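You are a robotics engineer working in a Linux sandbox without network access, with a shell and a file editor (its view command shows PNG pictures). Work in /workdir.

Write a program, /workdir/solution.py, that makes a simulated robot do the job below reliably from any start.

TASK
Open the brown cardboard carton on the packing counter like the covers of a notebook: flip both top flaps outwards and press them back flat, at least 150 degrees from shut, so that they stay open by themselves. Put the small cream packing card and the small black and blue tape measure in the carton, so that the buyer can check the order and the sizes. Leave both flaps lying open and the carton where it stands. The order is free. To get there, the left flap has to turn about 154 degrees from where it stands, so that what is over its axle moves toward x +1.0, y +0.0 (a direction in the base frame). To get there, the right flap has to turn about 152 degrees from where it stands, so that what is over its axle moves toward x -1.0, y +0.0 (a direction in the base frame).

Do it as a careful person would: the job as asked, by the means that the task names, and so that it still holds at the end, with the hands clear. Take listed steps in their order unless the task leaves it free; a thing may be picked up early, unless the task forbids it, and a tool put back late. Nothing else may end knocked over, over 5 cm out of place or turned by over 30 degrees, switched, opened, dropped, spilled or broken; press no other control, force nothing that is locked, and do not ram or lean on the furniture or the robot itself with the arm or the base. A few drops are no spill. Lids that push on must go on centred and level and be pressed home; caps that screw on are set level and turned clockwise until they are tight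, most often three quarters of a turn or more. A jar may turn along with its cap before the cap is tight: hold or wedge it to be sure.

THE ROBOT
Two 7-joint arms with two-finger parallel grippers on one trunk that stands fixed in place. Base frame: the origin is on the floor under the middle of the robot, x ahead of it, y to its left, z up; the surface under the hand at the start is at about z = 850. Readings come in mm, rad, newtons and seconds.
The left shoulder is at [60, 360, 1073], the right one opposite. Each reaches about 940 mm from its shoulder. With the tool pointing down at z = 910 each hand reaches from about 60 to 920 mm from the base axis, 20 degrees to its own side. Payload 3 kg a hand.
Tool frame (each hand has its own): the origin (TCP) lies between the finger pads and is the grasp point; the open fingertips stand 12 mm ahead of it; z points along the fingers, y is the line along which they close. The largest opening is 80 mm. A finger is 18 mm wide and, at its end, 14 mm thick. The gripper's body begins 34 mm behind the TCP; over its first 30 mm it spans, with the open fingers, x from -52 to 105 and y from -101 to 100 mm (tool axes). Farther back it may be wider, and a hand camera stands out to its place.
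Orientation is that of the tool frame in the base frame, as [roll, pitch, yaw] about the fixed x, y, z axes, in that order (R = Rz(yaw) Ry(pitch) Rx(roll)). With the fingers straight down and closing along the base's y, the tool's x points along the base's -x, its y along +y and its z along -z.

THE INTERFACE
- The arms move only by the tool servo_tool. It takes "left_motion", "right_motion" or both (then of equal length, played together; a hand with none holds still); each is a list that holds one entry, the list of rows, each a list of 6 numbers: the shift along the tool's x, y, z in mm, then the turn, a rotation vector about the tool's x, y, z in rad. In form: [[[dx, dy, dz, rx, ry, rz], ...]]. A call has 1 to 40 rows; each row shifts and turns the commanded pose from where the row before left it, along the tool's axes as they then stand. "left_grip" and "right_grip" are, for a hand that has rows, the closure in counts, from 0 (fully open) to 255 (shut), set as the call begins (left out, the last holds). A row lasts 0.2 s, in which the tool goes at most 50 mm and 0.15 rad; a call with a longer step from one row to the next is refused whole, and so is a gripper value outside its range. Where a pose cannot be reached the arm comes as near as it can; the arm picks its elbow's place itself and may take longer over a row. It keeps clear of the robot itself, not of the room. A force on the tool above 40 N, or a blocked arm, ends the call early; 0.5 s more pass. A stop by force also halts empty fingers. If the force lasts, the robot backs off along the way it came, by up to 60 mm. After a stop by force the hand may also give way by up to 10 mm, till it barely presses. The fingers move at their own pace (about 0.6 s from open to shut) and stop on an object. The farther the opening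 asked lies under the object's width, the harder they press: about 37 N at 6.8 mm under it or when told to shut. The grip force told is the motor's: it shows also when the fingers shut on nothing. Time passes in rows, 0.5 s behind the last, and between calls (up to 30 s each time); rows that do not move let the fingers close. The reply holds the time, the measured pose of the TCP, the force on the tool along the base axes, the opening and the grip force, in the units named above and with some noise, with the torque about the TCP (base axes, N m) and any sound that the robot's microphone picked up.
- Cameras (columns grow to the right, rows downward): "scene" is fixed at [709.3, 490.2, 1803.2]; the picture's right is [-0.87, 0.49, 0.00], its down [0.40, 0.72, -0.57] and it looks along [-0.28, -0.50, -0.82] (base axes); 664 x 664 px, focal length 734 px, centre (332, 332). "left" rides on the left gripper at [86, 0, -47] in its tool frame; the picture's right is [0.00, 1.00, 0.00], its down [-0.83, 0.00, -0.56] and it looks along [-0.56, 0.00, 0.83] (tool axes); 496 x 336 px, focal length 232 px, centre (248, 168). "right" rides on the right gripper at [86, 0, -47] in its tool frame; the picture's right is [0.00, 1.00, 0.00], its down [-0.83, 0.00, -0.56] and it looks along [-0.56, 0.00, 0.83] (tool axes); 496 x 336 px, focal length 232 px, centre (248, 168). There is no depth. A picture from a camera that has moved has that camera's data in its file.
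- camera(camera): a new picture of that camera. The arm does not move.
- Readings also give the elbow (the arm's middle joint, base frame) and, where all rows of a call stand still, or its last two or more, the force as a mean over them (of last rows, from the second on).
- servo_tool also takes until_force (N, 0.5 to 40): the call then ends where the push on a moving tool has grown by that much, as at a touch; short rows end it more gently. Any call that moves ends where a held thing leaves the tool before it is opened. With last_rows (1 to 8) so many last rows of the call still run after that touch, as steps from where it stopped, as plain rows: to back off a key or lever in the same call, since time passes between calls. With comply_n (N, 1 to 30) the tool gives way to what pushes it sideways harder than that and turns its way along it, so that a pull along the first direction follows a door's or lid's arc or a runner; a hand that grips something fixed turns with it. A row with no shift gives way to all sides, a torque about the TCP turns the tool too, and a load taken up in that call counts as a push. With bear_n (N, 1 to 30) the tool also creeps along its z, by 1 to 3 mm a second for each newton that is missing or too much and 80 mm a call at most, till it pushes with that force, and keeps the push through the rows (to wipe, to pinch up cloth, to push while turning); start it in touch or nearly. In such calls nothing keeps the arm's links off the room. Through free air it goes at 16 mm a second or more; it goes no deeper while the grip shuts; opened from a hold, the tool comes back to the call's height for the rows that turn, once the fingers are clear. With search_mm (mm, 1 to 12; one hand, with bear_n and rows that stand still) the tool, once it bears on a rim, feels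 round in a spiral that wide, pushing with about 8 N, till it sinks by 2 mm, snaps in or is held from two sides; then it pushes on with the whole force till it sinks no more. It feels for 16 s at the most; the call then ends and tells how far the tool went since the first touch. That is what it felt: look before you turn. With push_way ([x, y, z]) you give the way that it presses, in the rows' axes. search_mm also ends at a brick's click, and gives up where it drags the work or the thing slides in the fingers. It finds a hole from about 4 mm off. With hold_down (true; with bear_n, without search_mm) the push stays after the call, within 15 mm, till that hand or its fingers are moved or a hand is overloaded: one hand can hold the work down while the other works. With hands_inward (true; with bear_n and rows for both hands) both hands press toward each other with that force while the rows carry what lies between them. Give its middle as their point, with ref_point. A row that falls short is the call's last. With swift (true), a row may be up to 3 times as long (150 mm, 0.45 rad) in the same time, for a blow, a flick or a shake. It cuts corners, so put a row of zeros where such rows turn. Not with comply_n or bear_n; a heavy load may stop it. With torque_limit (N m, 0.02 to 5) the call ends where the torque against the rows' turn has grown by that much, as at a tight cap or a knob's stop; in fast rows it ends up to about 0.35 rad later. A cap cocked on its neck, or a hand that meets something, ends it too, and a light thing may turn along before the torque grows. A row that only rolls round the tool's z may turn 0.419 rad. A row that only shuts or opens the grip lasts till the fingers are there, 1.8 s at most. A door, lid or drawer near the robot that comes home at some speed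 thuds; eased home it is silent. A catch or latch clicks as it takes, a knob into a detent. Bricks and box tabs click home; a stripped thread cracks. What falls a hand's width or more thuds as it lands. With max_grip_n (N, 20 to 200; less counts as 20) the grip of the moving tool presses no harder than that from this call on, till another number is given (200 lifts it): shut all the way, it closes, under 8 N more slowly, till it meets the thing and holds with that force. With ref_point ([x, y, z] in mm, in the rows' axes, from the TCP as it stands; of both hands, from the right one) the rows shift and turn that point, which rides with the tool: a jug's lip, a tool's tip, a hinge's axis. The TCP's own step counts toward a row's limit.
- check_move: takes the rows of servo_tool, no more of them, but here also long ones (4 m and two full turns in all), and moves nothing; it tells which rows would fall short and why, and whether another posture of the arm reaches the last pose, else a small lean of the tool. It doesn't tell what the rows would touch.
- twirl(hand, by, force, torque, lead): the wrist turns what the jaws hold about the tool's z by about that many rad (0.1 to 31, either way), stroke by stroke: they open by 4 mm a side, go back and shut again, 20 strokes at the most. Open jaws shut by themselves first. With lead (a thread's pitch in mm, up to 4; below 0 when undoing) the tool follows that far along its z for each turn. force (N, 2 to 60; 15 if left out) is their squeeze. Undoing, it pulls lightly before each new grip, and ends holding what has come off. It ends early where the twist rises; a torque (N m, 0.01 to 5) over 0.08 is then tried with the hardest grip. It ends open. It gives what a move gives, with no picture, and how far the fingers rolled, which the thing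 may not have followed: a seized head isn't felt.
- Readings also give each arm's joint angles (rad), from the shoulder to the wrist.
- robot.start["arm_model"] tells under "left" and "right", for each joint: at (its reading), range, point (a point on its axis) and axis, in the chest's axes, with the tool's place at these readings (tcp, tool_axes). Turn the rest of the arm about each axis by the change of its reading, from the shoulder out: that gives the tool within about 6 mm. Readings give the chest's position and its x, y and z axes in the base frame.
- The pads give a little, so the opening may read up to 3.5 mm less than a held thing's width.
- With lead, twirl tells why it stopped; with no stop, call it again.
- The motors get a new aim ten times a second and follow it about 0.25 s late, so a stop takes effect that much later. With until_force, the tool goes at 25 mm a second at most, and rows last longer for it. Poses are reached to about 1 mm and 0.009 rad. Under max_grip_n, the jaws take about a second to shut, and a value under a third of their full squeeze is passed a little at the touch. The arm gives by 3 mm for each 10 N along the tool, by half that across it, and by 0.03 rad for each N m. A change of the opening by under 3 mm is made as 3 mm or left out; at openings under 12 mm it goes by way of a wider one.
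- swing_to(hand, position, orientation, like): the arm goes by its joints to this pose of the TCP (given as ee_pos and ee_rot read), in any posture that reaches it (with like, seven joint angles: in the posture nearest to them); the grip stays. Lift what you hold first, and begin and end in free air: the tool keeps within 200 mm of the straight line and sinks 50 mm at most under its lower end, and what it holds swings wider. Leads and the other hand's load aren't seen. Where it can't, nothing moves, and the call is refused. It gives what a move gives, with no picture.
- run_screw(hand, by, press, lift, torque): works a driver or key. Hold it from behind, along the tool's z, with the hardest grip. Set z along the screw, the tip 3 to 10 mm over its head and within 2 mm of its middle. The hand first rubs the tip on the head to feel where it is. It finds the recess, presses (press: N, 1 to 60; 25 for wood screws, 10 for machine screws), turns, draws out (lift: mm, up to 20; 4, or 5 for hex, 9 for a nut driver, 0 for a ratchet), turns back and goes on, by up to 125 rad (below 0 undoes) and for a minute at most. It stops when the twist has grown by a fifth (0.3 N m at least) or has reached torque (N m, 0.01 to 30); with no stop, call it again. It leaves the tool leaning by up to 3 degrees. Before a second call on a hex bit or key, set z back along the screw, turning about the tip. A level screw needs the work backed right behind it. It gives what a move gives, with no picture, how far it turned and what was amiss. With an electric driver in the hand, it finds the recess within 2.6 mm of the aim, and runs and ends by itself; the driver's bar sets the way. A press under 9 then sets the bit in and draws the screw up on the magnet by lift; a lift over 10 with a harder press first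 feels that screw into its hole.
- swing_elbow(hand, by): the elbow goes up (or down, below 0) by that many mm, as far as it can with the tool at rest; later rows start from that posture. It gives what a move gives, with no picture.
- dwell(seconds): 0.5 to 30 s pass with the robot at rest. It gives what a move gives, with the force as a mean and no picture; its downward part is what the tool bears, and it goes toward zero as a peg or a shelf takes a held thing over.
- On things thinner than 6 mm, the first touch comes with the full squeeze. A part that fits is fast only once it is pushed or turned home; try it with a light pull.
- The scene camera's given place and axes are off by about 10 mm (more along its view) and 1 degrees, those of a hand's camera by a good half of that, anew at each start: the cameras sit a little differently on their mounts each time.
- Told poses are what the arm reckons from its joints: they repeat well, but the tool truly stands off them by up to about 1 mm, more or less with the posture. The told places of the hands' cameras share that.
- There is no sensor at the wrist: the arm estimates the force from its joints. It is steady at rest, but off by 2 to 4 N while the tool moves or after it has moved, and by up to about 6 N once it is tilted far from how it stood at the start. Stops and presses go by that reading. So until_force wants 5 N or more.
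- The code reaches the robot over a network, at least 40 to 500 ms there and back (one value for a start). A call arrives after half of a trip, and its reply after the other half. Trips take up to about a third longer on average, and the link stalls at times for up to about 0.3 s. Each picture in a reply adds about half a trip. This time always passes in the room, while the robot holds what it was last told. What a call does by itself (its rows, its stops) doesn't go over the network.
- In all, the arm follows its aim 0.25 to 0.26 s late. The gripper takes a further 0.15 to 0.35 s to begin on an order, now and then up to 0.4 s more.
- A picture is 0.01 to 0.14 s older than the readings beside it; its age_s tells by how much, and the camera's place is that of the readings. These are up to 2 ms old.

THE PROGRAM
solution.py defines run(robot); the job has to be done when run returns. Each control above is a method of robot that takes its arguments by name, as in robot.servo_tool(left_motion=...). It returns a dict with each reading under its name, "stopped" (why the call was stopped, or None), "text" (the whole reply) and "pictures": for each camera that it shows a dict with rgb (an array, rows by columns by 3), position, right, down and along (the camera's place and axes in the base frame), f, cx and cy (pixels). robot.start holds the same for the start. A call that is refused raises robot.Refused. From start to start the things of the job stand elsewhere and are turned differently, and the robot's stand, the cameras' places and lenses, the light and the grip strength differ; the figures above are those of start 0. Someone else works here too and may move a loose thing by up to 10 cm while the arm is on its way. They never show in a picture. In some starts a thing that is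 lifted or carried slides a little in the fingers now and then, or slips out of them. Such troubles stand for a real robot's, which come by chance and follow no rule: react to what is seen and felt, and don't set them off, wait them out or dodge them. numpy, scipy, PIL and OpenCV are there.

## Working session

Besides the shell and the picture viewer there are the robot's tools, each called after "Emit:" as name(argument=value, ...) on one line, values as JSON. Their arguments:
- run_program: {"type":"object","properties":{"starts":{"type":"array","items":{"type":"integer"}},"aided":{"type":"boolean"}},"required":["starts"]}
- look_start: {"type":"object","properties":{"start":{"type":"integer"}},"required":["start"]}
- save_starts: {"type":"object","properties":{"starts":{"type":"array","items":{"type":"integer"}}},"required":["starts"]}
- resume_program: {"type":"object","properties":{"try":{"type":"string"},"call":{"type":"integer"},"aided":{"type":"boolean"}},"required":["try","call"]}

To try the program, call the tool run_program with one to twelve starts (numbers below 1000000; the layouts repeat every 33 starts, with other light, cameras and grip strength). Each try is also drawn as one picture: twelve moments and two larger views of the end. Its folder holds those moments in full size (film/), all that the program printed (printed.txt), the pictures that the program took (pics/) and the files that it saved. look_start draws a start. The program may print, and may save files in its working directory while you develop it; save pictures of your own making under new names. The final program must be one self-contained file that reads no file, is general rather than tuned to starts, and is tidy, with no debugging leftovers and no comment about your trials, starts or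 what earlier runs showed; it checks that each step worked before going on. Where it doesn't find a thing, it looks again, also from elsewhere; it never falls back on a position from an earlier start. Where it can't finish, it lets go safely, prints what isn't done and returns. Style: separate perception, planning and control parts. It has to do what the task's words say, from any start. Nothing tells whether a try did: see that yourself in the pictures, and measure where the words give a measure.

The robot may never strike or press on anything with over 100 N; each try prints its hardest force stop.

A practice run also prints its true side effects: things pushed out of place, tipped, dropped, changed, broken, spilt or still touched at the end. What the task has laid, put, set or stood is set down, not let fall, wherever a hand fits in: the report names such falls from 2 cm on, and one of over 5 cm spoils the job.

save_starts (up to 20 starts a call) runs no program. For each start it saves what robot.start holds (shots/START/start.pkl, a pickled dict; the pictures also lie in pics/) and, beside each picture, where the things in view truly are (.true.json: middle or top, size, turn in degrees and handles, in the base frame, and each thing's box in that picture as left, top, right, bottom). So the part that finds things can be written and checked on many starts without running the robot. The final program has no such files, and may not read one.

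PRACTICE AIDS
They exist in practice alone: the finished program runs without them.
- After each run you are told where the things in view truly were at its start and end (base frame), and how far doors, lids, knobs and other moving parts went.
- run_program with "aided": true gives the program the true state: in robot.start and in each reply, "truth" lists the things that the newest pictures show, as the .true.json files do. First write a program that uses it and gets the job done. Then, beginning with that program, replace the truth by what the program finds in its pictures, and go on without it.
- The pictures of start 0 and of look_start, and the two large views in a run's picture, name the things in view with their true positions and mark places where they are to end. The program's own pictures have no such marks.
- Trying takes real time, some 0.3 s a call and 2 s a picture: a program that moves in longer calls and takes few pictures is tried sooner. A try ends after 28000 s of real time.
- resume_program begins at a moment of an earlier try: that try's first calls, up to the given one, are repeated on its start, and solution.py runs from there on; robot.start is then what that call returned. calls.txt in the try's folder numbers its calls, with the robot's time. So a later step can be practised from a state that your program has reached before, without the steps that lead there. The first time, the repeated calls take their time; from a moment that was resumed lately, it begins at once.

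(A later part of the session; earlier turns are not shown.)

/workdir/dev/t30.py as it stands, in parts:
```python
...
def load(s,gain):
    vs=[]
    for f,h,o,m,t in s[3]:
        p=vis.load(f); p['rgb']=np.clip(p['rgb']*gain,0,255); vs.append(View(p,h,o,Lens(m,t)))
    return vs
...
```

```bash
cd /workdir; cat dev/src/10_view.py dev/src/12_room.py
```

```text
# ======================================================================================
# Perception
# ======================================================================================

def sample(image, pixels):
    """The image's values at a two-dimensional array of pixels; 0 outside of it."""
    return cv2.remap(image, pixels.astype(np.float32), None, cv2.INTER_LINEAR)


def ramp(value, low, high):
    return np.clip((value - low) / (high - low), 0.0, 1.0).astype(np.float32)


class Lens(NamedTuple):
    """How a hand camera differs from its data: a shift and a turn in its axes, and its colour cast."""
    mount: np.ndarray = np.zeros(6)
    tint: np.ndarray = np.ones(3)


class View:
    """A hand camera's picture, with its colours scaled so that the counter's white is (1, 1, 1)."""

    def __init__(self, picture, hand, opening, lens):
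        self.rgb = cv2.GaussianBlur(np.asarray(picture["rgb"], np.float32), (0, 0), 0.7)
        self.hand, self.opening, self.focal = hand, opening, float(picture["f"])
        self.middle = np.array([picture["cx"], picture["cy"]]) - 0.5
        told_axes = np.column_stack([picture[name] for name in ("right", "down", "along")])
        self.told = Pose(np.array(picture["position"], float), Rotation.from_matrix(told_axes).as_matrix())
        self.clear = self._clear_of_fingers(opening)
        self.pale = self.rgb[(self.rgb.min(2) > np.maximum(0.7 * self.rgb.max(2), 70)) & (self.clear > 0)]
        self.white = np.percentile(self.pale.max(1), 60) if len(self.pale) > 3000 else 220.0
        self.mount(lens.mount)
        self.balance(lens.tint)

    def mount(self, mount):
        self.position = self.told.position + self.told.axes @ mount[:3]
        self.axes = self.told.axes @ turn(mount[3:])

    def balance(self, tint):
        self.colour = (self.rgb / (self.white * tint)).astype(np.float32)

    def _clear_of_fingers(self, opening):
        """1 where the picture shows the room, 0 where it may show the hand's own fingers."""
        clear = np.ones(self.rgb.shape[:2], np.float32)
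        for side in (-1, 1):
            corners = np.array([(x, side * (opening / 2 + y), z) for x in (-16, 16)
                                for y, z in ((-8, 17), (22, 17), (-8, -16), (40, -34), (-2, -34))])
            local = (corners - CAMERA_PLACE) @ CAMERA_AXES
            pixels = self.middle + self.focal * local[:, :2] / local[:, 2:]
            cv2.fillConvexPoly(clear, cv2.convexHull(pixels.astype(np.int32)), 0.0)
        return clear

    def without(self, hulls):
        """The same view, with what these convex bodies cover left out."""
        view = copy.copy(self)
        view.clear = self.clear.copy()
        for hull in hulls:
            pixels = np.clip(self.project(hull), -1e4, 1e4).astype(np.int32)
            cv2.fillConvexPoly(view.clear, cv2.convexHull(pixels), 0.0)
        return view

    def within(self, pose):
        """The same view, in the frame of a pose."""
        view = copy.copy(self)
        view.position, view.axes = pose.local(self.position), pose.axes.T @ self.axes
        return view

    def project(self, points):
        local = (points - self.position) @ self.axes
        return self.middle + self.focal * local[..., :2] / np.maximum(local[..., 2:], 1.0)

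    def rays(self, pixels):
        flat = (pixels - self.middle) / self.focal
        return np.concatenate([flat, np.ones_like(flat[..., :1])], axis=-1) @ self.axes.T

    def on_level(self, pixels, z):
        rays = self.rays(pixels)
        return self.position + rays * (z - self.position[2]) / np.minimum(rays[..., 2:], -0.05)

    def pixels_per_mm(self, point):
        return self.focal / np.linalg.norm(point - self.position)


def colour_cast(views):
    pale = np.concatenate([view.pale[view.pale.max(1) > 0.8 * view.white] for view in views])
    pale = pale[pale.max(1) < 250]
    if len(pale) < 1000:
        return np.ones(3)
    tint = np.median(pale / pale.max(1, keepdims=True), axis=0)
    return tint / tint.max()


def shared_features(views):
    """For each pair of views: both, and the pixels at which they show the same features."""
    sift = cv2.SIFT_create(contrastThreshold=0.015)
    features = []
    for view in views:
        keys, descriptors = sift.detectAndCompute(view.rgb.mean(2).astype(np.uint8), view.clear.astype(np.uint8))
        if len(keys) > 1:
            features.append((view, np.array([key.pt for key in keys]) - 0.25, descriptors))
    pairs = []
    for (view_a, pixels_a, marks_a), (view_b, pixels_b, marks_b) in itertools.combinations(features, 2):
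        matches = cv2.BFMatcher().knnMatch(marks_a, marks_b, k=2)
        good = np.array([(a.queryIdx, a.trainIdx) for a, b in matches if a.distance < 0.75 * b.distance])
        if len(good) and np.linalg.norm(view_a.position - view_b.position) > 40:
            pairs.append((view_a, view_b, pixels_a[good[:, 0]], pixels_b[good[:, 1]]))
    return pairs


def find_pads(views):
    """The pixel amid the dark pads of the shut fingers, which stay put while the room changes; or None."""
    brightest = np.max([view.rgb.mean(2) / view.white for view in views], axis=0)
    dark = ndimage.binary_opening((brightest < 0.5) & (views[0].clear == 0), iterations=5)
    expected = views[0].project(views[0].told.position + views[0].told.axes @ PADS)
    pixel = np.array(ndimage.center_of_mass(dark)[::-1]) if dark.any() else None
    return pixel if pixel is not None and np.linalg.norm(pixel - expected) < 40 else None


def calibrate(views):
    """Find both hands' lenses, and apply them to the views.

    The rays of shared features have to meet, and the finger pads have to show where they are.
    """
    pairs = shared_features(views)
    shut = [[view for view in views if view.hand == hand and view.opening < 2] for hand in HANDS]
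    pads = [(some[0], pixel) for some in shut if len(some) > 2 and (pixel := find_pads(some)) is not None]
    spread = np.array([5.0] * 3 + [deg(0.5)] * 3)

    def mounts(scaled):
        return dict(zip(HANDS, scaled.reshape(2, 6) * spread))

    def misses(scaled):
        for view in views:
            view.mount(mounts(scaled)[view.hand])
        result = [0.5 * scaled]
        for view, pixel in pads:
            result.append(np.tile(0.2 * (view.project(view.told.position + view.told.axes @ PADS) - pixel), 40))
        for a, b, pixels_a, pixels_b in pairs:
            rays_a, rays_b, base = a.rays(pixels_a), b.rays(pixels_b), b.position - a.position
            plane_a, plane_b = np.cross(base, rays_a), np.cross(base, rays_b)
            slope = np.hypot(np.linalg.norm(plane_a @ b.axes[:, :2], axis=1),
                             np.linalg.norm(plane_b @ a.axes[:, :2], axis=1))
            result.append(a.focal * np.sum(plane_a * rays_b, axis=1) / slope)
        return np.concatenate(result)

    scaled = np.zeros(12)
    for tolerance in (3.0, 1.0, 0.4):
        scaled = least_squares(misses, scaled, loss="cauchy", f_scale=tolerance).x
    lenses = {hand: Lens(mount, colour_cast([view for view in views if view.hand == hand]))
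              for hand, mount in mounts(scaled).items()}
    for view in views:
        view.mount(lenses[view.hand].mount)
        view.balance(lenses[view.hand].tint)
    return lenses


def find_counter(views):
    """The x of the counter's front edge and of the wall behind it, or None."""
    pitch = 2.0
    grid = level_grid((150, -650), (1250, 500), pitch, TOP)
    steps, ridges = [], []
    for view in views:
        pixels = view.project(grid)
        seen = ndimage.minimum_filter1d(sample(view.clear, pixels), 15, axis=0) > 0.99
        level = np.log(sample(view.colour.mean(2), pixels) + 0.1)
        step = ndimage.gaussian_filter1d(level, 1.0, axis=0, order=1)
        ridge = ndimage.gaussian_filter1d(level, 2.0, axis=0, order=2)
        steps.append(np.where(seen, np.clip(step, -0.03, 0.03), np.nan))
        ridges.append(np.where(seen, np.clip(ridge, -0.004, 0.004), np.nan))
    x = grid[:, 0, 0]

    def profile(images):
        stack = np.concatenate(images, axis=1)
        return np.nansum(stack, axis=1) / (np.isfinite(stack).sum(1) + 100)

    front = profile(steps) * (x < 650)
    if front.max() < 0.008:
        return None
    near = np.abs(x - x[front.argmax()]) <= 3 * pitch
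    edge = np.average(x[near], weights=np.maximum(front[near] - 0.5 * front.max(), 0))
    return edge, x[np.argmax(profile(ridges) * (x > edge + 400))]


def agreement(views, images, grid):
    """How well the fine detail of the images matches at each point of a level grid."""
    total, own, count = 0.0, 0.0, 0.0
    for view, image in zip(views, images):
        pixels = view.project(grid)
        seen = cv2.blur(sample(view.clear, pixels), (9, 9)) > 0.99
        detail = sample(image, pixels)
        detail -= cv2.blur(detail, (7, 7))
        detail *= (seen / np.sqrt(cv2.blur((detail ** 2).sum(2), (7, 7)) + 0.02 ** 2))[..., None]
        total, own, count = total + detail, own + (detail ** 2).sum(2), count + seen
    shared = cv2.blur((total ** 2).sum(2) - own, (7, 7)) / np.maximum(count * (count - 1), 1)
    return np.where(count >= 3, shared - 0.6 / np.maximum(count, 1), 0).astype(np.float32)


def find_clutter(views, edge, wall):
    """Points on what stands on the counter: where the views agree, and most see nothing better along their rays."""
    pitch, low = 3.0, np.array([edge + 10, -750])
    floor = np.array([(x, y, TOP) for x in (edge - 250, edge + 4) for y in (-250, 250)])
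    views = [view.without([floor + (view.position[1] + y) * LEFT for y in (-450, 0, 450)]) for view in views]
    grids = [level_grid(low, (wall - 20, 800), pitch, z) for z in TOP + np.arange(0, 250, 8.0)]
    images = [np.log(view.colour + 0.15) @ np.array([[0.33, 0.7], [0.33, 0], [0.33, -0.7]], np.float32) for view in views]
    scores = [agreement(views, images, grid) for grid in grids]
    points = np.concatenate([grid[score > 0.2] for grid, score in zip(grids, scores)])
    values = np.concatenate([score[score > 0.2] for score in scores])
    votes = np.zeros(len(points))
    for view in views:
        rows, columns = view.clear.shape
        pixels = np.mgrid[:columns:2, :rows:2].T
        best = np.max([sample(score, (view.on_level(pixels, grid[0, 0, 2])[..., 1::-1] - low[::-1]) / pitch)
                       for grid, score in zip(grids, scores)], axis=0)
        at = (view.project(points) / 2).T[::-1]
        rival = ndimage.map_coordinates(best * view.clear[::2, ::2], at, order=1)
        votes += (rival > 0) * np.where(values > 0.85 * rival, 1.0, -2.0)
    points = points[(votes > 0) & (points[:, 2] > TOP + 10)]
    return points[cKDTree(points).query_ball_point(points, 14.0, return_length=True) >= 18]


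def find_marks(views, edge, wall):
    """Points where most views show detail on the plain counter, as on things too low to count as clutter."""
    grid, count, marked = level_grid((edge + 14, -800), (wall - 20, 800), 3.0, TOP + 2), 0, 0
    for view in views:
        pixels = view.project(grid)
        seen = cv2.blur(sample(view.clear, pixels), (7, 7)) > 0.99
        slope = ndimage.gaussian_gradient_magnitude(np.log(sample(view.colour.mean(2), pixels) + 0.1), 1.0)
        count, marked = count + seen, marked + (seen & (slope > 0.025))
    return grid[::2, ::2][(marked > 0.65 * np.maximum(count, 2))[::2, ::2]]


def foreign(points, scene):
    """The points that belong to none of the things of the job."""
    other = np.any(np.abs(scene.carton.local(points)) > np.array([HALF_WIDTH, HALF_LENGTH]) + 22, axis=1)
    if scene.tape:
        other &= np.linalg.norm((points - scene.tape.middle)[:, :2], axis=1) > 52
    if scene.bottle:
        ahead, aside, _ = (points - scene.bottle.middle).T
        other &= np.hypot(np.minimum(ahead, 0), aside) > BOTTLE_RADIUS + 20     # what shows through it misleads
    if scene.card:
        other &= scene.card.gaps(points) > 10
    return points[other]


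def columns_under(points):
    tops = {}
    for x, y, z in points:
        cell = (round(x / 12) * 12, round(y / 12) * 12)
        tops[cell] = max(z, tops.get(cell, TOP))
    return np.array([(x, y, z) for (x, y), top in tops.items() for z in np.arange(top, TOP, -25)]).reshape(-1, 3)
```

```bash
cd /workdir; cat dev/src/11_things.py
```

```text
def warmth(view):
    """High on cardboard and on the card; linear in the colours, so that blur does not shift its edges."""
    return view.colour[..., 1] - view.colour[..., 2]


def cardboard(view):
    red, green, blue = np.moveaxis(view.colour, 2, 0)
    return ramp((red - blue) / (red + 0.12), 0.12, 0.5) * ramp((green - blue) / (red + 0.12), 0.02, 0.1)


def unlettered(image):
    return cv2.morphologyEx(image, cv2.MORPH_CLOSE, np.ones((5, 5)))


def cream(view):
    red, green, blue = np.moveaxis(view.colour, 2, 0)
    yellowish = ramp((green - blue) / (green + 0.05), 0.015, 0.06) * ramp(blue / (red + 0.01), 0.55, 0.7)
    return unlettered(yellowish * ramp(green, 0.35, 0.55))


def card_tone(view, card):
    """High on a card that lies about here; low on the white counter, and on the darker floor of its own hue."""
    green = view.colour[..., 1]
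    paper = np.clip(np.percentile(sample(green, view.project(patch(card.hull())[None])), 75), 0.6, 1.2)
    return 1.6 * unlettered(warmth(view) * ramp(green / paper, 0.5, 0.85))


def lettering(view, card):
    """High all over the written part of a card that lies about here; it shows even where glare takes the colour."""
    green, size = view.colour[..., 1], int(20 * view.pixels_per_mm(card.middle)) | 1
    paper = cv2.morphologyEx(green, cv2.MORPH_CLOSE, np.ones((size // 3 + 1,) * 2))
    ink = ramp(paper - green, 0.06, 0.18) * ramp(paper, 0.8, 0.95)
    return cv2.morphologyEx(ink, cv2.MORPH_CLOSE, cv2.getStructuringElement(cv2.MORPH_ELLIPSE, (size, size)))


def shaded_cream(view):
    """High on the card even in the carton's shade, where the cardboard is dark brown."""
    red, green, blue = np.moveaxis(view.colour, 2, 0)
    pale = ramp(blue / (red + 0.02), 0.45, 0.6) * ramp(green / (red + 0.02), 0.7, 0.8)
    return pale * ramp(blue / (red + 0.02), 0.97, 0.9) * ramp(green, 0.08, 0.14)


def yellow(view):
    red, green, blue = np.moveaxis(view.colour, 2, 0)
    return ramp(green / (red + 0.02), 0.72, 0.78) * ramp(blue / (red + 0.02), 0.65, 0.45)


def black_or_blue(view):
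    red, _, blue = np.moveaxis(view.colour, 2, 0)
    return ramp(red, 0.7, 0.2) * ramp((red - blue) / (red + 0.12), 0.35, 0.15)


def blueness(view):
    red, _, blue = np.moveaxis(view.colour, 2, 0)
    return ramp((blue - red) / (blue + 0.1), 0.15, 0.35)


def silhouette(view, hull):
    """Points along the outline of a convex body, as weights on its corners, and the outline's normals there."""
    pixels = view.project(hull)
    ring = cv2.convexHull(pixels.astype(np.float32), returnPoints=False)[:, 0]
    corners, weights, normals = np.eye(len(hull)), [], []
    for i, j in zip(ring, np.roll(ring, -1)):
        fewest = np.sqrt(np.linalg.norm(hull[j] - hull[i]))
        count = int(np.clip(np.linalg.norm(pixels[j] - pixels[i]) / 8, fewest, 3 * fewest))
        part = (np.arange(count)[:, None] + 0.5) / count
        weights.append((1 - part) * corners[i] + part * corners[j])
        normals.append(np.tile(unit(pixels[j] - pixels[i] + 1e-9)[::-1] * [1, -1], (count, 1)))
    return np.concatenate(weights), np.concatenate(normals)


def across_outline(view, image, points, normals, steps):
    """The image at these steps (in pixels) out from each point of an outline, and which points are in view."""
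    lines = view.project(points)[:, None] + normals[:, None] * steps[:, None]
    return sample(image, lines), sample(view.clear, lines).min(1) > 0.99


def stands_out(views, images, hull, margin, shifts=np.zeros((1, 3))):
    """For each shift of a body: by how much the images are higher just inside of its outline than just outside."""
    total, count = 0.0, 10
    for view, image in zip(views, images):
        weights, normals = silhouette(view, hull)
        steps = np.array([-1, 1]) * max(margin * view.pixels_per_mm(hull.mean(0)), 2.0)
        points = (weights @ hull + shifts[:, None]).reshape(-1, 3)
        values, seen = across_outline(view, image, points, np.tile(normals, (len(shifts), 1)), steps)
        total = total + ((values[:, 0] - values[:, 1]) * seen).reshape(len(shifts), -1).sum(1)
        count = count + seen.reshape(len(shifts), -1).sum(1)
    return total / count


def edge_offsets(view, image, points, normals, reach):
    """How far out from each point the image falls off, whether it does, and whether the point is in view."""
    reach = np.ceil(max(reach * view.pixels_per_mm(points.mean(0)), 2.0))
    steps = np.arange(-reach - 2, reach + 2.1, 0.5)
    profile, seen = across_outline(view, image, points, normals, steps)
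    fall = profile[:, :-8] - profile[:, 8:]
    best = np.argmax(fall * (1 - 0.2 * np.abs(steps[4:-4]) / reach), axis=1)
    window = profile[np.arange(len(points))[:, None], best[:, None] + np.arange(9)]
    drops = np.maximum(window[:, :-1] - window[:, 1:], 0) + 1e-6
    offsets = steps[best] + drops @ (np.arange(8) + 0.5) * 0.5 / drops.sum(1)
    return offsets, seen & (window[:, 0] - window[:, -1] > np.maximum(0.35 * window[:, 0], 0.03)), seen


def fit_outline(views, images, guess, spreads, hulls_of, reaches):
    """Change the fields of `guess` that `spreads` names, till its outline lies on the images' edges.

    Gives the result and the share of its outline in view that lies on an edge.
    """
    first, spread = np.array([getattr(guess, name) for name in spreads]), np.array(list(spreads.values()))

    def model(scaled):
        return replace(guess, **dict(zip(spreads, first + scaled * spread)))

    def misses(scaled, targets):
        hulls = hulls_of(model(scaled))
        return np.concatenate([scaled] + [np.sum((view.project(weights @ hulls[part]) - pixels) * normals, axis=1)
                                          for view, part, weights, pixels, normals in targets])

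    scaled = np.zeros(len(spreads))
    for reach in reaches:
        targets, in_view = [], 0
        for (view, image), (part, hull) in itertools.product(zip(views, images), enumerate(hulls_of(model(scaled)))):
            weights, normals = silhouette(view, hull)
            offsets, found, seen = edge_offsets(view, image, weights @ hull, normals, reach)
            pixels = view.project(weights @ hull) + offsets[:, None] * normals
            targets.append((view, part, weights[found], pixels[found], normals[found]))
            in_view += seen.sum()
        scaled = least_squares(misses, scaled, args=(targets,), loss="cauchy", f_scale=reach / 5).x
    tolerance = max(1.5, 3.0 * max(view.pixels_per_mm(hulls_of(guess)[0].mean(0)) for view in views))
    return model(scaled), np.sum(np.abs(misses(scaled, targets)[len(spreads):]) < tolerance) / max(in_view, 30)


def level_grid(low, high, pitch, z):
    x, y = np.meshgrid(np.arange(low[0], high[0], pitch), np.arange(low[1], high[1], pitch), indexing="ij")
    return np.stack([x, y, np.full(x.shape, z)], axis=-1)


def blobs(views, images, low, high, z, least_width):
    """The patches that the images agree on at a height, each as x, y, short side, long side, yaw of the short side."""
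    pitch = 3.0
    grid = level_grid(low, high, pitch, z)
    total, count = 0.0, 0.0
    for view, image in zip(views, images):
        pixels = view.project(grid)
        seen = sample(view.clear, pixels) > 0.99
        total, count = total + sample(image, pixels) * seen, count + seen
    mask = ndimage.binary_closing(total > 0.55 * np.maximum(count, 1), iterations=3)
    labels, number = ndimage.label(ndimage.binary_opening(mask, iterations=int(least_width / pitch / 2)))
    result = []
    for label in range(1, number + 1):
        (x, y), (a, b), angle = cv2.minAreaRect(grid[labels == label][:, :2].astype(np.float32))
        result.append((x, y, min(a, b), max(a, b), folded(deg(angle) + (np.pi / 2 if a > b else 0))))
    return result


def best_fit(fits, least_support):
    thing, support = max(fits, key=lambda fit: fit[1], default=(None, 0.0))
    return thing if support > least_support else None


def colour_share(views, colour, points, if_hidden):
    """How much of what the views show of these points has a colour."""
    coloured, seen = 3.0 * if_hidden, 3.0
    for view in views:
        pixels = view.project(points[None])
        clear = sample(view.clear, pixels)
        coloured, seen = coloured + np.sum(clear * (sample(colour(view), pixels) > 0.3)), seen + clear.sum()
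    return coloured / seen


def fit_carton(views, guess):
    """One view cannot tell the flaps' angles well, so it leaves them as they are."""
    images, spreads = [warmth(view) for view in views], {"x": 30, "y": 30, "yaw": 0.2}
    if len(views) > 1:
        spreads.update(plus_angle=0.3, minus_angle=0.3)
        for side in (-1, 1):
            angles = np.append(guess.angle(side), deg(np.arange(0, 171, 5)))
            flaps = [guess.with_angle(side, angle).flap(side) for angle in angles]
            scores = np.concatenate([stands_out(views, images, flap, 8.0) for flap in flaps])
            if scores.max() > max(1.3 * scores[0], 0.08):
                guess = guess.with_angle(side, angles[scores.argmax()])
    carton, support = fit_outline(views, images, guess, spreads, lambda carton: carton.hulls()[1:], (16, 8, 4, 4))
    brown = min(colour_share(views, cardboard, patch(carton.flap(side), 30.0), 1) for side in (-1, 1))
    return carton, support * min(brown / 0.6, 1.0)


def brown_patches(views):
    patches = blobs(views, [cardboard(view) for view in views], (100, -700), (1150, 800), HINGE + 8, 40)
    return sorted((patch for patch in patches if patch[3] > 250), key=lambda patch: -patch[2] * patch[3])


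def find_carton(views, scene=None, last=None):
    """The carton with its flaps' angles: near where it was last seen, or else wherever it stands."""
    carton = best_fit([fit_carton(views, last)], 0.55) if last else None
    if carton or len(views) < 2:
        return carton
    guesses = []
    for x, y, _, _, yaw in brown_patches(views):
        yaws = (last.yaw, last.yaw + folded(yaw - last.yaw)) if last else (yaw,)
        shifts = np.arange(-1.5, 1.6, 0.25) * FLAP_WIDTH if last else (0,)
        guesses += [Carton(*(np.array([x, y]) + shift * heading(yaw)[:2]), yaw, 0.2, 0.2)
                    for yaw, shift in itertools.product(yaws, shifts)]
    return best_fit([fit_carton(views, guess) for guess in guesses], 0.55)


def places(views, scene):
    """Where a loose thing may lie, as views, corners and height: in or on the carton, and on the counter."""
    middle = scene.carton.middle[:2]
    around = [view.without(scene.carton.hulls()) for view in views]
    return [(views, middle - 300, middle + 300, SHIRTS), (around, (scene.edge, -900), (scene.wall, 900), TOP)]


def fit_card(views, images, guess, hull_of=Card.hull):
    spreads = {"x": 30, "y": 30, "yaw": 0.3}
    card, support = fit_outline(views, images, guess, spreads, lambda card: [hull_of(card)], (18, 9, 4, 4))
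    return replace(card, yaw=folded(card.yaw)), support


def fit_lying_card(views, guess, carton):
    if guess.level == SHIRTS:
        return fit_card(views, [cream(view) for view in views], guess, lambda card: carton.draped(card.hull()))
    fits = [fit_card(views, [card_tone(view, guess) for view in views], guess)]
    if fits[0][1] < 0.6:
        fits.append(fit_card(views, [lettering(view, guess) for view in views], guess, partial(Card.hull, margin=6.5)))
    return max(fits, key=lambda fit: fit[1])


def card_guesses(views, low, high, level):
    patches = blobs(views, [cream(view) for view in views], low, high, level, 25)
    return [Card(x, y, yaw, level) for x, y, short, long, yaw in patches if 70 < long < 170 and short < 110]


def search_card(views, scene):
    for some, low, high, level in places(views, scene):
        for guess in card_guesses(some, low, high, level):
            if scene.carton.bears(guess) if level == SHIRTS else not scene.carton.holds(guess):
                card, support = fit_lying_card(some, guess, scene.carton)
                if max(colour_share([view], cream, patch(card.hull()), 0) for view in some) > 0.45:
                    yield card, support


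def search_standing_card(views, carton):
    """Places for a card between the shirts and an end wall, each with how much more of it is cream than of the rest."""
    across = np.arange(-108, 109, 4.0)
    for view, end in itertools.product(views, (-1, 1)):
        points = np.array([[carton.point(part, end * along, z) for part in across]
                           for along, z in np.linspace((160, FLOOR + 28), (174, FLOOR + 58), 5)])
        pixels = view.project(points)
        entry = end * carton.local(view.on_level(pixels, SHIRTS + 4))[..., 1]
        seen = sample(view.clear, pixels) * (entry > SHIRTS_HALF_LENGTH + 8) * (entry < HALF_LENGTH - 7)
        creamy = (sample(shaded_cream(view), pixels) * seen).sum(0) / np.maximum(seen.sum(0), 2)
        for middle in across[np.abs(across) < HALF_WIDTH - CARD_LENGTH / 2]:
            on_card = np.abs(across - middle) < CARD_LENGTH / 2
            x, y, _ = carton.point(middle, end * 165, 0)
            yield Card(x, y, carton.yaw + np.pi / 2, FLOOR), creamy[on_card].mean() - creamy[~on_card].mean()


def find_card(views, scene, last=None):
    """The card: near where it is expected, or else wherever it is, even if glare hides it in most of the views."""
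    standing = best_fit(search_standing_card(views, scene.carton), 0.65)
    if last and last.level == FLOOR and (standing or scene.known("card")):
        return standing
    return (last and last.level != FLOOR and best_fit([fit_lying_card(views, last, scene.carton)], 0.6)
            or best_fit(search_card(views, scene), 0.5)
            or best_fit([fit for view in views for fit in search_card([view], scene)], 0.65)
            or standing)


def find_held_card(view, pose):
    """The corners, in the tool frame, of the card in the fingers of a hand at this pose; or None."""
    between_pads = Pose(pose.position, np.roll(pose.axes, 1, axis=1))
    views = [view.without(pose.placed(hand_corners(SHUT))).within(between_pads)]
    guesses = [replace(guess, yaw=guess.yaw + twist) for guess in card_guesses(views, (-100, -170), (170, 170), 0.0)
               for twist in deg([0, -25, 25, 90])]
    fits = [fit_card(views, [cream(view)], guess) for guess in guesses]
    card = best_fit([fit for fit in fits if fit[0].gaps(np.zeros((1, 3))) < 15], 0.6)
    return card and np.roll(card.hull(), -1, axis=1)


def fit_tape(views, images, guess):
    return fit_outline(views, images, guess, {"x": 30, "y": 30, "yaw": 0.5}, lambda tape: [tape.hull()], (8, 5, 4, 4))


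def shows_blue(views, tape):
    points = tape.middle + (tape.hull() - tape.middle) * np.linspace(0.1, 1, 10)[:, None, None]
    return max(sample(blueness(view), view.project(points)).mean() for view in views) > 0.02


def best_outline(views, images, seed):
    """The place near a seed, and the yaw, at which the tape measure's outline stands out the most."""
    shifts = level_grid((-30, -30), (31, 31), 5.0, 0.0).reshape(-1, 3)
    tapes = [replace(seed, yaw=yaw) for yaw in deg(np.arange(0, 180 if seed.upright else 360, 15))]
    scores = np.array([stands_out(views, images, tape.hull(), 5.0, shifts) for tape in tapes])
    tape, shift = np.unravel_index(scores.argmax(), scores.shape)
    return replace(tapes[tape], x=seed.x + shifts[shift, 0], y=seed.y + shifts[shift, 1])


def find_tape(views, scene, last=None):
    """The tape measure: near where it is expected, or else wherever it stands or lies."""
    images, found = [black_or_blue(view) for view in views], []
    solid = [ramp(image, 0.1, 0.7) for image in images]

    def showing(tape, masked):
        return [part if scene.carton.may_hide(tape.middle, view.position) else view for view, part in zip(views, masked)]

    for masked, low, high, level in places(views, scene):
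        seeds = []
        for upright in (True, False):
            patches = blobs(masked, solid, low, high, Tape(0, 0, 0, level, upright).middle[2], 15)
            seeds += [Tape(x, y, yaw, level, upright) for x, y, _, long, yaw in patches if 35 < long < 130]
        seeds = [seed for seed in seeds if shows_blue(masked, seed)]
        if last and last.level == level:
            if tape := best_fit([fit_tape(showing(last, masked), images, last)], 0.8):
                return tape
            seeds += [replace(last, upright=upright) for upright in (True, False)]
        for seed in seeds:
            some = showing(seed, masked)
            tape, support = fit_tape(some, images, best_outline(some, images, seed))
            found.append((tape, support * stands_out(some, images, tape.hull(), 4.0)[0]))
    return best_fit(found, 0.22)


def find_bottle(views, scene, last=None):
    """The bottle, if it stands upright: by its yellow cap."""
    images = [yellow(view) for view in views]
    patches = blobs(views, images, (scene.edge, -900), (scene.wall, 900), Bottle(0, 0).middle[2], 12)
    fits = [fit_outline(views, [warmth(view) for view in views], Bottle(x, y), {"x": 20, "y": 20},
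                        lambda bottle: [bottle.hull()], (12, 6, 3)) for x, y, _, long, _ in patches if long < 110]
    return best_fit([fit for fit in fits if stands_out(views, images, fit[0].hull(), 5.0) > 0.35], 0.5)


FINDERS = {"carton": find_carton, "tape": find_tape, "card": find_card, "bottle": find_bottle}
```

```bash
cd /workdir; ls runs | tail -8; grep -v '^    \[' runs/046_start10/log.txt | cut -c1-220 | sed -n 1,140p
```

```text
045_start27
045_start28
046_start10
046_start13
046_start22
046_start24
046_start27
046_start7
shift_bottle
    plan left [ 840.4  118.6 1091.5] z [0.83, -0.26, -0.5] cost 3 room 34 open 80 11.7s
      #17  46.3 l 22 [ 841.2  119.4 1093.5] F [0.2, -0.3, -0.7] w 79.7 q [ 0.1  0.6  0.1  1.5 -1.1 -0.1 -2.2] ez 1285.0 
    plan left [ 842.7  117.9 1091.5] z [0.83, -0.26, -0.5] cost 3 room 34 open 80 0.3s
      #20  48.4 l 1 [ 842.3  117.5 1091.3] F [0.2, 0.1, -0.6] w 79.7 q [ 0.1  0.6  0.2  1.5 -1.1 -0.  -2.2] ez 1283.9 
      #21  51.9 l 5 [ 900.2  101.1 1055.8] F [-0.4, 0.6, 0.0] w 79.7 q [ 0.   0.9  0.3  1.2 -1.   0.1 -2.4] ez 1212.0 
      #23  54.2 l 3 [ 900.   100.7 1056. ] F [-0.8, 0.6, -0.1] w 30.6 q [ 0.   0.9  0.3  1.2 -1.   0.1 -2.4] ez 1211.9 
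      #24  58.3 l 17 [ 943.3  100.2 1062.7] F [1.0, 0.6, -3.1] w 30.6 q [ 0.   1.1  0.5  0.9 -0.9  0.2 -2.7] ez 1151.0 
      #25  60.5 l 7 [ 942.    99.9 1056.3] F [1.4, 1.4, -2.1] w 30.4 q [ 0.   1.1  0.5  0.9 -0.9  0.2 -2.7] ez 1150.8 stopped in row 7 (left hand): the force on the tool changed by as much as was asked; the commanded pos
      #26  62.6 l 3 [ 942.9  100.  1056. ] F [1.0, 1.4, 0.2] w 79.9 q [ 0.   1.1  0.5  0.9 -0.9  0.2 -2.7] ez 1149.0 
      #27  64.4 l 5 [ 883.6  119.2 1092.3] F [0.3, 0.3, 1.4] w 79.9 q [-0.   0.8  0.4  1.3 -1.   0.1 -2.4] ez 1246.9 
      #30  69.9 l 22 [ 531.4  263.9 1297.7] F [0.6, -0.7, 1.2] w 79.9 q [ 0.  -0.2  0.1  1.8  0.1  1.6 -0.8] ez 1399.1 
      #31  71.8 l 3 [ 531.6  263.7 1297.5] F [0.6, -0.9, 1.1] w 0.0 q [ 0.  -0.2  0.1  1.8  0.1  1.6 -0.8] ez 1399.1 
take_stock
open_flap 1
    plan right [ 655.9  -33.  1083.1] z [0.5, -0.02, -0.87] cost 55 room 40 open 0 1.4s
      #35  79.8 r 22 [ 655.4  -32.7 1083.6] F [-1.4, -0.5, 1.2] w 0.0 q [ 0.5  0.2  0.   1.9 -0.5  0.6 -2.2] ez 1366.0 
    plan right [ 656.2  -33.3 1083.1] z [0.5, -0.01, -0.87] cost 55 room 40 open 0 0.3s
      #38  81.2 r 1 [ 656.3  -33.6 1082.3] F [-1.2, -1.1, 0.7] w 0.0 q [ 0.5  0.2  0.   1.9 -0.5  0.6 -2.2] ez 1366.0 
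      #39  82.4 r 3 [657.3 -33.4 996.4] F [-1.6, -1.9, -0.5] w 0.0 q [ 0.5  0.3  0.1  1.9 -0.3  0.6 -2.3] ez 1341.9 
      #40  84.7 r 8 [657.2 -33.2 959.7] F [0.1, -2.4, -1.3] w 0.0 q [ 0.5  0.4  0.1  1.9 -0.4  0.6 -2.3] ez 1330.9 
      #41  86.1 r 4 [671.9 -33.4 962. ] F [-3.2, -0.1, 1.0] w 0.0 q [ 0.5  0.4  0.1  1.9 -0.4  0.6 -2.3] ez 1325.0 
      #42  90.8 r 20 [845.6 -39.3 984.1] F [-2.2, -3.3, 0.4] w 0.0 q [ 0.5  0.8 -0.1  1.3 -0.7  0.4 -2.1] ez 1231.1 
      #43  92.1 r 3 [851.3 -39.7 971.7] F [-1.8, -2.7, 0.2] w 0.0 q [ 0.5  0.8 -0.1  1.3 -0.7  0.3 -2.1] ez 1221.0 
      #44  93.3 r 3 [ 851.2  -38.3 1061.9] F [-2.3, -1.8, -0.5] w 0.0 q [ 0.4  0.7 -0.   1.3 -0.6  0.5 -2.3] ez 1252.0 
      #46  98.5 r 22 [ 530.1 -332.4 1297.4] F [0.7, -1.8, 0.0] w 0.0 q [ 0.4 -0.3 -0.3  1.8 -0.   1.6 -0.8] ez 1399.0 
take_stock
put_tape
    plan left [470.8 299.9 971. ] z [-0.0, 0.0, -1.0] cost 401 room 40 open 54 1.8s
      #50 105.5 l 14 [469.4 299.3 971.2] F [0.7, 0.2, 0.8] w 53.8 q [-0.1 -0.3  0.2  2.6  0.1  0.8 -0.1] ez 1399.0 
    plan left [470.9 299.5 971. ] z [-0.0, 0.0, -1.0] cost 402 room 40 open 54 1.6s
      #53 107.4 l 1 [471.3 299.9 971.5] F [0.1, 0.4, 0.6] w 53.8 q [-0.1 -0.2  0.2  2.6  0.1  0.8 -0.1] ez 1399.1 
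      #54 111.0 l 6 [471.7 298.9 895.7] F [-0.5, 0.1, 1.1] w 53.8 q [-0.1 -0.1  0.2  2.7  0.   0.5 -0.1] ez 1392.9 
      #56 113.4 l 3 [471.7 298.9 896. ] F [-0.5, 0.0, 1.2] w 31.9 q [-0.1 -0.1  0.2  2.7  0.   0.5 -0.1] ez 1392.9 
      #57 115.2 l 6 [471.2 299.8 970.4] F [0.3, -0.2, -3.8] w 31.9 q [-0.1 -0.2  0.2  2.6  0.1  0.8 -0.1] ez 1399.0 
    plan left [ 735.9   68.3 1020. ] z [0.0, 0.0, -1.0] cost 390 room 40 open 54 0.5s
      #59 119.8 l 18 [ 735.7   68.4 1021.1] F [1.2, -0.9, -1.5] w 31.9 q [ 0.2  0.7  0.3  1.2 -0.2  1.3  0.5] ez 1271.0 
      #60 120.9 l 2 [736.3  68.7 994.3] F [0.4, -0.9, -1.3] w 31.9 q [ 0.2  0.7  0.3  1.3 -0.2  1.2  0.5] ez 1265.3 
      #61 124.4 l 13 [736.7  68.3 974.2] F [0.0, -0.4, -0.3] w 31.9 q [ 0.2  0.7  0.3  1.3 -0.2  1.2  0.5] ez 1260.1 stopped in row 13 (left hand): the force on the tool changed by as much as was asked; the commanded pos
      #62 126.2 l 3 [736.8  68.2 973.3] F [0.1, -0.6, 0.8] w 53.8 q [ 0.2  0.7  0.3  1.3 -0.2  1.2  0.5] ez 1260.1 
      #63 127.9 l 5 [ 735.3   68.3 1045.1] F [-0.2, 0.4, 0.5] w 53.8 q [ 0.2  0.7  0.3  1.2 -0.2  1.3  0.5] ez 1273.9 
      #65 131.5 l 14 [ 531.4  264.1 1299.5] F [0.6, 0.0, 0.4] w 53.8 q [-0.1 -0.3  0.2  1.8  0.1  1.6 -0.8] ez 1398.9 
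      #66 133.5 l 3 [ 531.6  264.  1299.3] F [0.5, 0.1, 0.4] w 0.0 q [-0.1 -0.3  0.2  1.8  0.1  1.6 -0.8] ez 1398.9 
take_stock
open_flap -1
    plan right [ 691.4 -139.6 1066. ] z [-0.5, 0.02, -0.87] cost 66 room 40 open 0 1.0s
      #70 139.0 r 14 [ 690.7 -140.2 1065.2] F [-0.1, -1.1, -0.1] w 0.0 q [0.2 1.  0.2 0.5 0.1 2.2 0.4] ez 1167.0 
      check row 1: the arm is stretched; short by 4.0 mm and 0.0 rad; another posture of the arm reach
      check row 1: the arm is stretched; short by 38.0 mm and 0.0 rad; another posture of the arm reac
      check row 2: the arm is stretched; short by 18.0 mm and 0.0 rad; another posture of the arm reac
      check row 2: the arm is stretched; short by 16.0 mm and 1.379 rad; another posture of the arm re
  SETBACK there is no room for the hand, or no arm reaches
      #77 144.1 r 14 [ 533.8 -330.1 1299.6] F [0.6, -0.1, 0.0] w 0.0 q [-0.1 -0.3  0.1  1.8  0.1  1.6 -0.9] ez 1398.8 
take_stock
open_flap -1
    plan right [ 691.8 -139.6 1066. ] z [-0.5, 0.02, -0.87] cost 66 room 40 open 0 0.8s
      #81 148.8 r 14 [ 690.1 -140.4 1066.1] F [0.4, -0.6, 0.6] w 0.0 q [0.2 1.  0.2 0.5 0.  2.1 0.4] ez 1171.0 
      check row 1: the arm is stretched; short by 5.0 mm and 0.0 rad; another posture of the arm reach
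      check row 1: the arm is stretched; short by 38.0 mm and 0.0 rad; another posture of the arm reac
      check row 2: the arm is stretched; short by 19.0 mm and 0.0 rad; another posture of the arm reac
      check row 2: the arm is stretched; short by 19.0 mm and 1.571 rad; another posture of the arm re
  SETBACK there is no room for the hand, or no arm reaches
      #88 154.3 r 14 [ 534.9 -330.5 1299.6] F [0.0, -1.1, 1.2] w 0.0 q [-0.1 -0.3  0.1  1.8  0.1  1.6 -0.9] ez 1399.0 
take_stock
open_flap -1
    plan right [ 691.6 -139.6 1066. ] z [-0.5, 0.02, -0.87] cost 66 room 40 open 0 0.7s
      #92 159.1 r 14 [ 690.3 -140.9 1064.9] F [0.5, -0.1, -0.1] w 0.0 q [0.2 1.  0.2 0.5 0.  2.1 0.4] ez 1173.9 
      check row 1: the arm is stretched; short by 5.0 mm and 0.0 rad; another posture of the arm reach
      check row 1: the arm is stretched; short by 39.0 mm and 0.0 rad; another posture of the arm reac
      check row 2: the arm is stretched; short by 19.0 mm and 0.0 rad; another posture of the arm reac
      check row 2: the arm is stretched; short by 17.0 mm and 1.379 rad; another posture of the arm re
  SETBACK there is no room for the hand, or no arm reaches
      #99 164.6 r 14 [ 533.2 -328.6 1300.1] F [-1.0, -0.4, 0.1] w 0.0 q [-0.1 -0.3  0.2  1.8  0.1  1.6 -0.9] ez 1399.0 
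take_stock
open_flap -1
    plan right [ 691.8 -139.6 1066. ] z [-0.5, 0.02, -0.87] cost 66 room 40 open 0 0.6s
      #103 169.7 r 14 [ 689.7 -138.7 1065.7] F [0.7, -0.9, 0.0] w 0.0 q [0.2 1.  0.2 0.6 0.  2.1 0.4] ez 1185.9 
      check row 1: the arm is stretched; short by 5.0 mm and 0.017 rad; another posture of the arm rea
      check row 1: the arm is stretched; short by 37.0 mm and 0.017 rad; another posture of the arm re
      check row 2: the arm is stretched; short by 18.0 mm and 0.0 rad; another posture of the arm reac
      check row 2: the arm is stretched; short by 18.0 mm and 1.536 rad; another posture of the arm re
  SETBACK there is no room for the hand, or no arm reaches
      #110 174.4 r 14 [ 534.5 -330.1 1300.8] F [-0.9, -2.6, 1.2] w 0.0 q [-0.1 -0.3  0.1  1.8  0.1  1.6 -0.9] ez 1400.3 
take_stock
put_card
  SETBACK the carton is not open
take_stock
put_card
  SETBACK the carton is not open
take_stock
put_card
  SETBACK the carton is not open
take_stock
put_card
  SETBACK the carton is not open
take_stock
open_flap -1
      check row 5: the arm is stretched; short by 4.0 mm and 0.017 rad; another posture of the arm rea
      check row 4: joint 7 at its end (1 is at the shoulder); short by 20.0 mm and 0.314 rad; another 
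      check row 5: the arm is stretched; short by 21.0 mm and 0.07 rad; another posture of the arm rea
      check row 4: joint 7 at its end (1 is at the shoulder); short by 21.0 mm and 0.314 rad; another 
      check row 5: the arm is stretched; short by 39.0 mm and 0.122 rad; another posture of the arm re
      check row 4: joint 7 at its end (1 is at the shoulder); short by 22.0 mm and 0.297 rad; another 
      check row 4: the arm is stretched; short by 16.0 mm and 0.035 rad; another posture of the arm re
      check row 4: joint 7 at its end (1 is at the shoulder); short by 32.0 mm and 0.384 rad; another 
      check row 4: the arm is stretched; short by 30.0 mm and 0.07 rad; another posture of the arm rea
      check row 4: joint 7 at its end (1 is at the shoulder); short by 38.0 mm and 0.436 rad; another 
      check row 4: the arm is stretched; short by 49.0 mm and 0.105 rad; another posture of the arm re
      check row 4: joint 7 at its end (1 is at the shoulder); short by 49.0 mm and 0.541 rad; another 
  SETBACK there is no room for the hand, or no arm reaches
take_stock
open_flap -1
    plan right [ 691.9 -139.6 1066. ] z [-0.5, 0.02, -0.87] cost 66 room 40 open 0 0.8s
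      #136 186.3 r 14 [ 691.3 -140.2 1065.3] F [1.3, 0.7, -0.3] w 0.0 q [0.3 1.  0.1 0.5 0.1 2.1 0.4] ez 1171.9 
      check row 1: the arm is stretched; short by 4.0 mm and 0.017 rad; another posture of the arm rea
      check row 1: the arm is stretched; short by 37.0 mm and 0.017 rad; another posture of the arm re
      check row 2: the arm is stretched; short by 18.0 mm and 0.0 rad; another posture of the arm reac
      check row 2: the arm is stretched; short by 18.0 mm and 1.571 rad; another posture of the arm re
  SETBACK there is no room for the hand, or no arm reaches
      #143 191.0 r 14 [ 533.7 -329.7 1301.1] F [0.2, 0.4, -1.6] w 0.0 q [-0.  -0.3  0.1  1.8  0.1  1.6 -0.9] ez 1399.9 
take_stock
open_flap -1
    plan right [ 691.9 -139.6 1066. ] z [-0.5, 0.02, -0.87] cost 66 room 40 open 0 0.6s
      #147 196.3 r 14 [ 690.  -140.6 1064.2] F [1.0, 0.8, 0.1] w 0.0 q [0.3 1.  0.  0.5 0.2 2.2 0.4] ez 1170.1 
      check row 1: the arm is stretched; short by 6.0 mm and 0.0 rad; another posture of the arm reach
      check row 1: the arm is stretched; short by 39.0 mm and 0.0 rad; another posture of the arm reac
      check row 2: the arm is stretched; short by 19.0 mm and 0.0 rad; another posture of the arm reac
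      check row 2: the arm is stretched; short by 19.0 mm and 1.571 rad; another posture of the arm re
  SETBACK there is no room for the hand, or no arm reaches
      #154 201.1 r 14 [ 533.3 -329.5 1299.8] F [-0.7, -0.7, -1.0] w 0.0 q [ 0.  -0.3  0.   1.8  0.   1.6 -0.9] ez 1400.0 
take_stock
open_flap -1
    plan right [ 691.8 -139.5 1066. ] z [-0.5, 0.02, -0.87] cost 66 room 40 open 0 0.9s
      #158 205.8 r 14 [ 689.8 -139.9 1065.1] F [0.5, -0.8, 1.3] w 0.0 q [0.2 1.  0.1 0.6 0.1 2.1 0.4] ez 1185.9 
      check row 1: the arm is stretched; short by 5.0 mm and 0.0 rad; another posture of the arm reach
      check row 1: the arm is stretched; short by 38.0 mm and 0.0 rad; another posture of the arm reac
      check row 2: the arm is stretched; short by 19.0 mm and 0.0 rad; another posture of the arm reac
      check row 2: the arm is stretched; short by 16.0 mm and 1.361 rad; another posture of the arm re
  SETBACK there is no room for the hand, or no arm reaches
      #165 210.5 r 14 [ 533.7 -330.  1301.1] F [-1.4, -1.1, -0.3] w 0.0 q [-0.1 -0.3  0.1  1.8  0.1  1.6 -0.9] ez 1400.0 
```

```bash
cd /workdir/dev; cat t13.py; cat t5.py | head -50; cat rp.py; cat t20.py
```

```text
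__name__='x'; exec(open('/workdir/dev/t5.py').read())
import re
def final_scene(d):
    f=f'/tmp/sc_{d}.pkl'
    if os.path.exists(f): return unplain(pickle.load(open(f,'rb')))
    sc=scene_of(d); R=recs(d)
    i=[k for k,r in enumerate(R) if r['fn']=='find_card' and len(r['views'])==1][0]
    last=lambda fn: unplain([r for r in R[:i] if r['fn']==fn and r['res']][-1]['res'])
    sc.carton,sc.tape,sc.card=last('find_carton'),last('find_tape'),last('find_card')
    import dataclasses as dc
    pl=lambda x:(type(x).__name__,{f.name:pl(getattr(x,f.name)) for f in dc.fields(x)}) if dc.is_dataclass(x) else x
    pickle.dump(pl(sc),open(f,'wb')); return sc
RUNS=sorted({int(d.split('start')[1])%33:os.path.basename(d) for d in sorted(glob.glob('../runs/024_*')+glob.glob('../runs/039_*'))}.items())
# offline planning on recorded surveys
exec(open('/workdir/dev/rp.py').read())
SH={'left':np.array([60,360,1073.]),'right':np.array([60,-360,1073.])}
def scene_of(d):
    R=recs(d); i=[k for k,r in enumerate(R) if r['fn']=='find_card'][0]
    vs,a,r=get(d,i); s0=a[0]; sc=Scene(s0.edge,s0.wall,s0.carton,SH,set()); sc.tape=unplain(R[i-1]['res']); sc.card=unplain(r['res'])
    sc.clutter=columns_under(foreign(find_clutter(vs,sc.edge,sc.wall),sc)); sc.marks=foreign(find_marks([v.without(sc.carton.hulls()) for v in vs],sc.edge,sc.wall),sc)
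    return sc
if __name__=='__main__':
  for d in sys.argv[1:]:
    sc=scene_of(d)
    t=time.time(); print(d,'hinders',[round(hinders_tape(sc,s)) for s in (1,-1)],'flaps',[round(best_price(sc,flap_plans(sc,s))) for s in (1,-1)],'%.1f'%(time.time()-t))
    sc.carton=sc.carton.with_angle(1,FLAP_FLAT).with_angle(-1,FLAP_FLAT); t=time.time()
    ps=sorted((p for p in card_stations(sc) if p.room>0),key=lambda p:price(sc,p))
    for p in ps[:1]: print('   ',p.hand,'shift %.0f skew %.0f price %.0f room %.0f track %d %.0f reach %.0f'%(p.goal[0].y-sc.card.y,np.degrees(p.goal[1]),price(sc,p),p.room,len(card_track(sc,p.goal[0])[0]),card_track(sc,p.goal[0])[1],min(wrist_distance(q,SH[p.hand]) for q in p.path)),'%.1fs'%(time.time()-t))
import glob,time,sys,pickle,os
os.chdir('/workdir/dev')
exec(''.join(open(f).read() for f in sorted(glob.glob('src/[012]*.py'))))
import vis
np.set_printoptions(precision=1,suppress=True,linewidth=200)
def T(tr,k):
    r=[t for n,t in tr.items() if k in n]; return r[0] if r else None
def unplain(x):
    if isinstance(x,tuple) and len(x)==2 and isinstance(x[0],str) and x[0]=='Scene': x[1].setdefault('shoulders',None); x[1].setdefault('unseen',set())
    if isinstance(x,tuple) and len(x)==2 and isinstance(x[1],dict): return globals()[x[0]](**{k:unplain(v) for k,v in x[1].items()})
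    return x
def rundir(n): return n if os.path.isdir(n) else '../runs/'+n
def recs(d): return pickle.load(open(rundir(d)+'/rec.pkl','rb'))
def picfile(d,n,h):
    fs=sorted(glob.glob(rundir(d)+'/pics/*.png')); return f'{rundir(d)}/pics/000_{h}.png' if n==0 else [f for f in fs if '/000_' not in f][n-1]
def getviews(d,r): return [View(vis.load(picfile(d,f,h)),h,o,Lens(m,t)) for f,h,o,m,t in r['views']]
def get(d,i):
    r=recs(d)[i]; return getviews(d,r),[unplain(a) for a in r['args']],r
def draw(v,hulls,col=(0,255,0),im=None,s=2):
    if im is None: im=cv2.resize(np.clip(v.rgb,0,255).astype(np.uint8),None,fx=s,fy=s)
    for h in hulls:
        p=((v.project(h)+.5)*s-.5); cv2.polylines(im,[cv2.convexHull(np.clip(p,-1e4,1e4).astype(np.int32))],True,col,1)
    return im
exec(open('/workdir/dev/t13.py').read())
for s,d in (RUNS+[(s,f'042_start{s}') for s in (16,18,20,21,22,24)])[::2]:
    sc=final_scene(d); out=f'{s:2d} {sc.carton.x:.0f} {sc.carton.y:4.0f} {np.degrees(sc.carton.yaw):3.0f}'; t0=time.time()
    for sk in (40,-30,-46):
        held=scooped_card(deg(sk))
        ps=sorted((p for p in card_places(sc,'right',held,np.sign(sk)) if p.room>0),key=lambda p:price(sc,p))
        p=ps[0]; dn=p.legs[1][0]
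        out+=' | %4.0f r%2.0f z%3.0f c%3.0f %4.0f %4.0f %s w%.0f'%(p.cost,p.room,dn.position[2],dn.placed(held).mean(0)[2],*sc.carton.local(p.goal.middle),'in ' if (dn.axes[:,2]@sc.carton.along)*sc.carton.local(p.goal.middle)[1]<0 else 'out',max(wrist_distance(q,SH['right']) for q in p.path))
    print(out,'%.1f'%(time.time()-t0))
```

```bash
cd /workdir; python3 - <<'E'
import json,glob,pickle
import numpy as np
for s in range(33):
    T={}
    for f in glob.glob(f'shots/{s}/pics/*.true.json'):
        d=json.load(open(f)); d=d.get('things',d) if isinstance(d,dict) else d
        for x in d: T[x['name']]=x
    c=[t for n,t in T.items() if 'carton' in n][0]; k=[t for n,t in T.items() if 'packing card' in n]; tp=[t for n,t in T.items() if 'tape measure' in n]
    print(s,c['centre'][:2],c['yaw'],k and k[0]['centre'][:2],tp and tp[0]['centre'][:2])
E
```

```text
0 [520.0, 100.0] -180.0 [410.0, -320.0] [413.0, 384.0]
1 [537.0, 106.0] -176.0 [410.0, -320.0] [332.0, 260.0]
2 [520.0, 50.0] -180.0 [410.0, -370.0] [469.0, 274.0]
3 [605.0, 58.0] -178.0 [460.0, -370.0] [424.0, 362.0]
4 [534.0, 60.0] 177.0 [410.0, -420.0] [344.0, 210.0]
5 [582.0, 31.0] -144.0 [460.0, -370.0] [637.0, 382.0]
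6 [630.0, 79.0] -104.0 [510.0, -370.0] [633.0, 372.0]
7 [590.0, 87.0] 161.0 [460.0, -370.0] [541.0, 390.0]
8 [449.0, 74.0] 134.0 [360.0, -370.0] [640.0, 385.0]
9 [511.0, 140.0] -161.0 [410.0, -270.0] [523.0, 477.0]
10 [672.0, -34.0] 178.0 [510.0, -420.0] [471.0, 300.0]
11 [568.0, 24.0] 121.0 [460.0, -370.0] [558.0, 361.0]
12 [663.0, -39.0] 110.0 [560.0, -470.0] [706.0, 213.0]
13 [579.0, 18.0] -167.0 [410.0, -370.0] [409.0, 377.0]
14 [645.0, 38.0] -169.0 [510.0, -370.0] [501.0, 350.0]
15 [470.0, -50.0] -180.0 [360.0, -470.0] [401.0, 195.0]
16 [579.0, 59.0] -180.0 [460.0, -270.0] [406.0, 470.0]
17 [613.0, 44.0] -110.0 [510.0, -420.0] [602.0, 289.0]
18 [611.0, 6.0] 177.0 [460.0, -420.0] [704.0, 320.0]
19 [694.0, 109.0] -167.0 [560.0, -320.0] [519.0, 441.0]
20 [513.0, 103.0] -163.0 [410.0, -370.0] [530.0, 385.0]
21 [562.0, 78.0] -163.0 [410.0, -320.0] [440.0, 401.0]
22 [610.0, 136.0] 159.0 [460.0, -370.0] [384.0, 333.0]
23 [698.0, 40.0] 118.0 [610.0, -420.0] [807.0, 304.0]
24 [635.0, 48.0] 173.0 [460.0, -320.0] [429.0, 395.0]
25 [706.0, -38.0] -106.0 [610.0, -420.0] [812.0, 323.0]
26 [470.0, 100.0] -180.0 [360.0, -320.0] [424.0, 371.0]
27 [654.0, -43.0] 172.0 [460.0, -420.0] [563.0, 256.0]
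28 [583.0, 195.0] -140.0 [460.0, -270.0] [453.0, 482.0]
29 [449.0, 15.0] 173.0 [360.0, -370.0] [650.0, 270.0]
30 [630.0, -122.0] 172.0 [510.0, -470.0] [635.0, 201.0]
31 [498.0, 155.0] 131.0 [410.0, -270.0] [475.0, 489.0]
32 [470.0, 50.0] -180.0 [360.0, -370.0] [455.0, 298.0]
```

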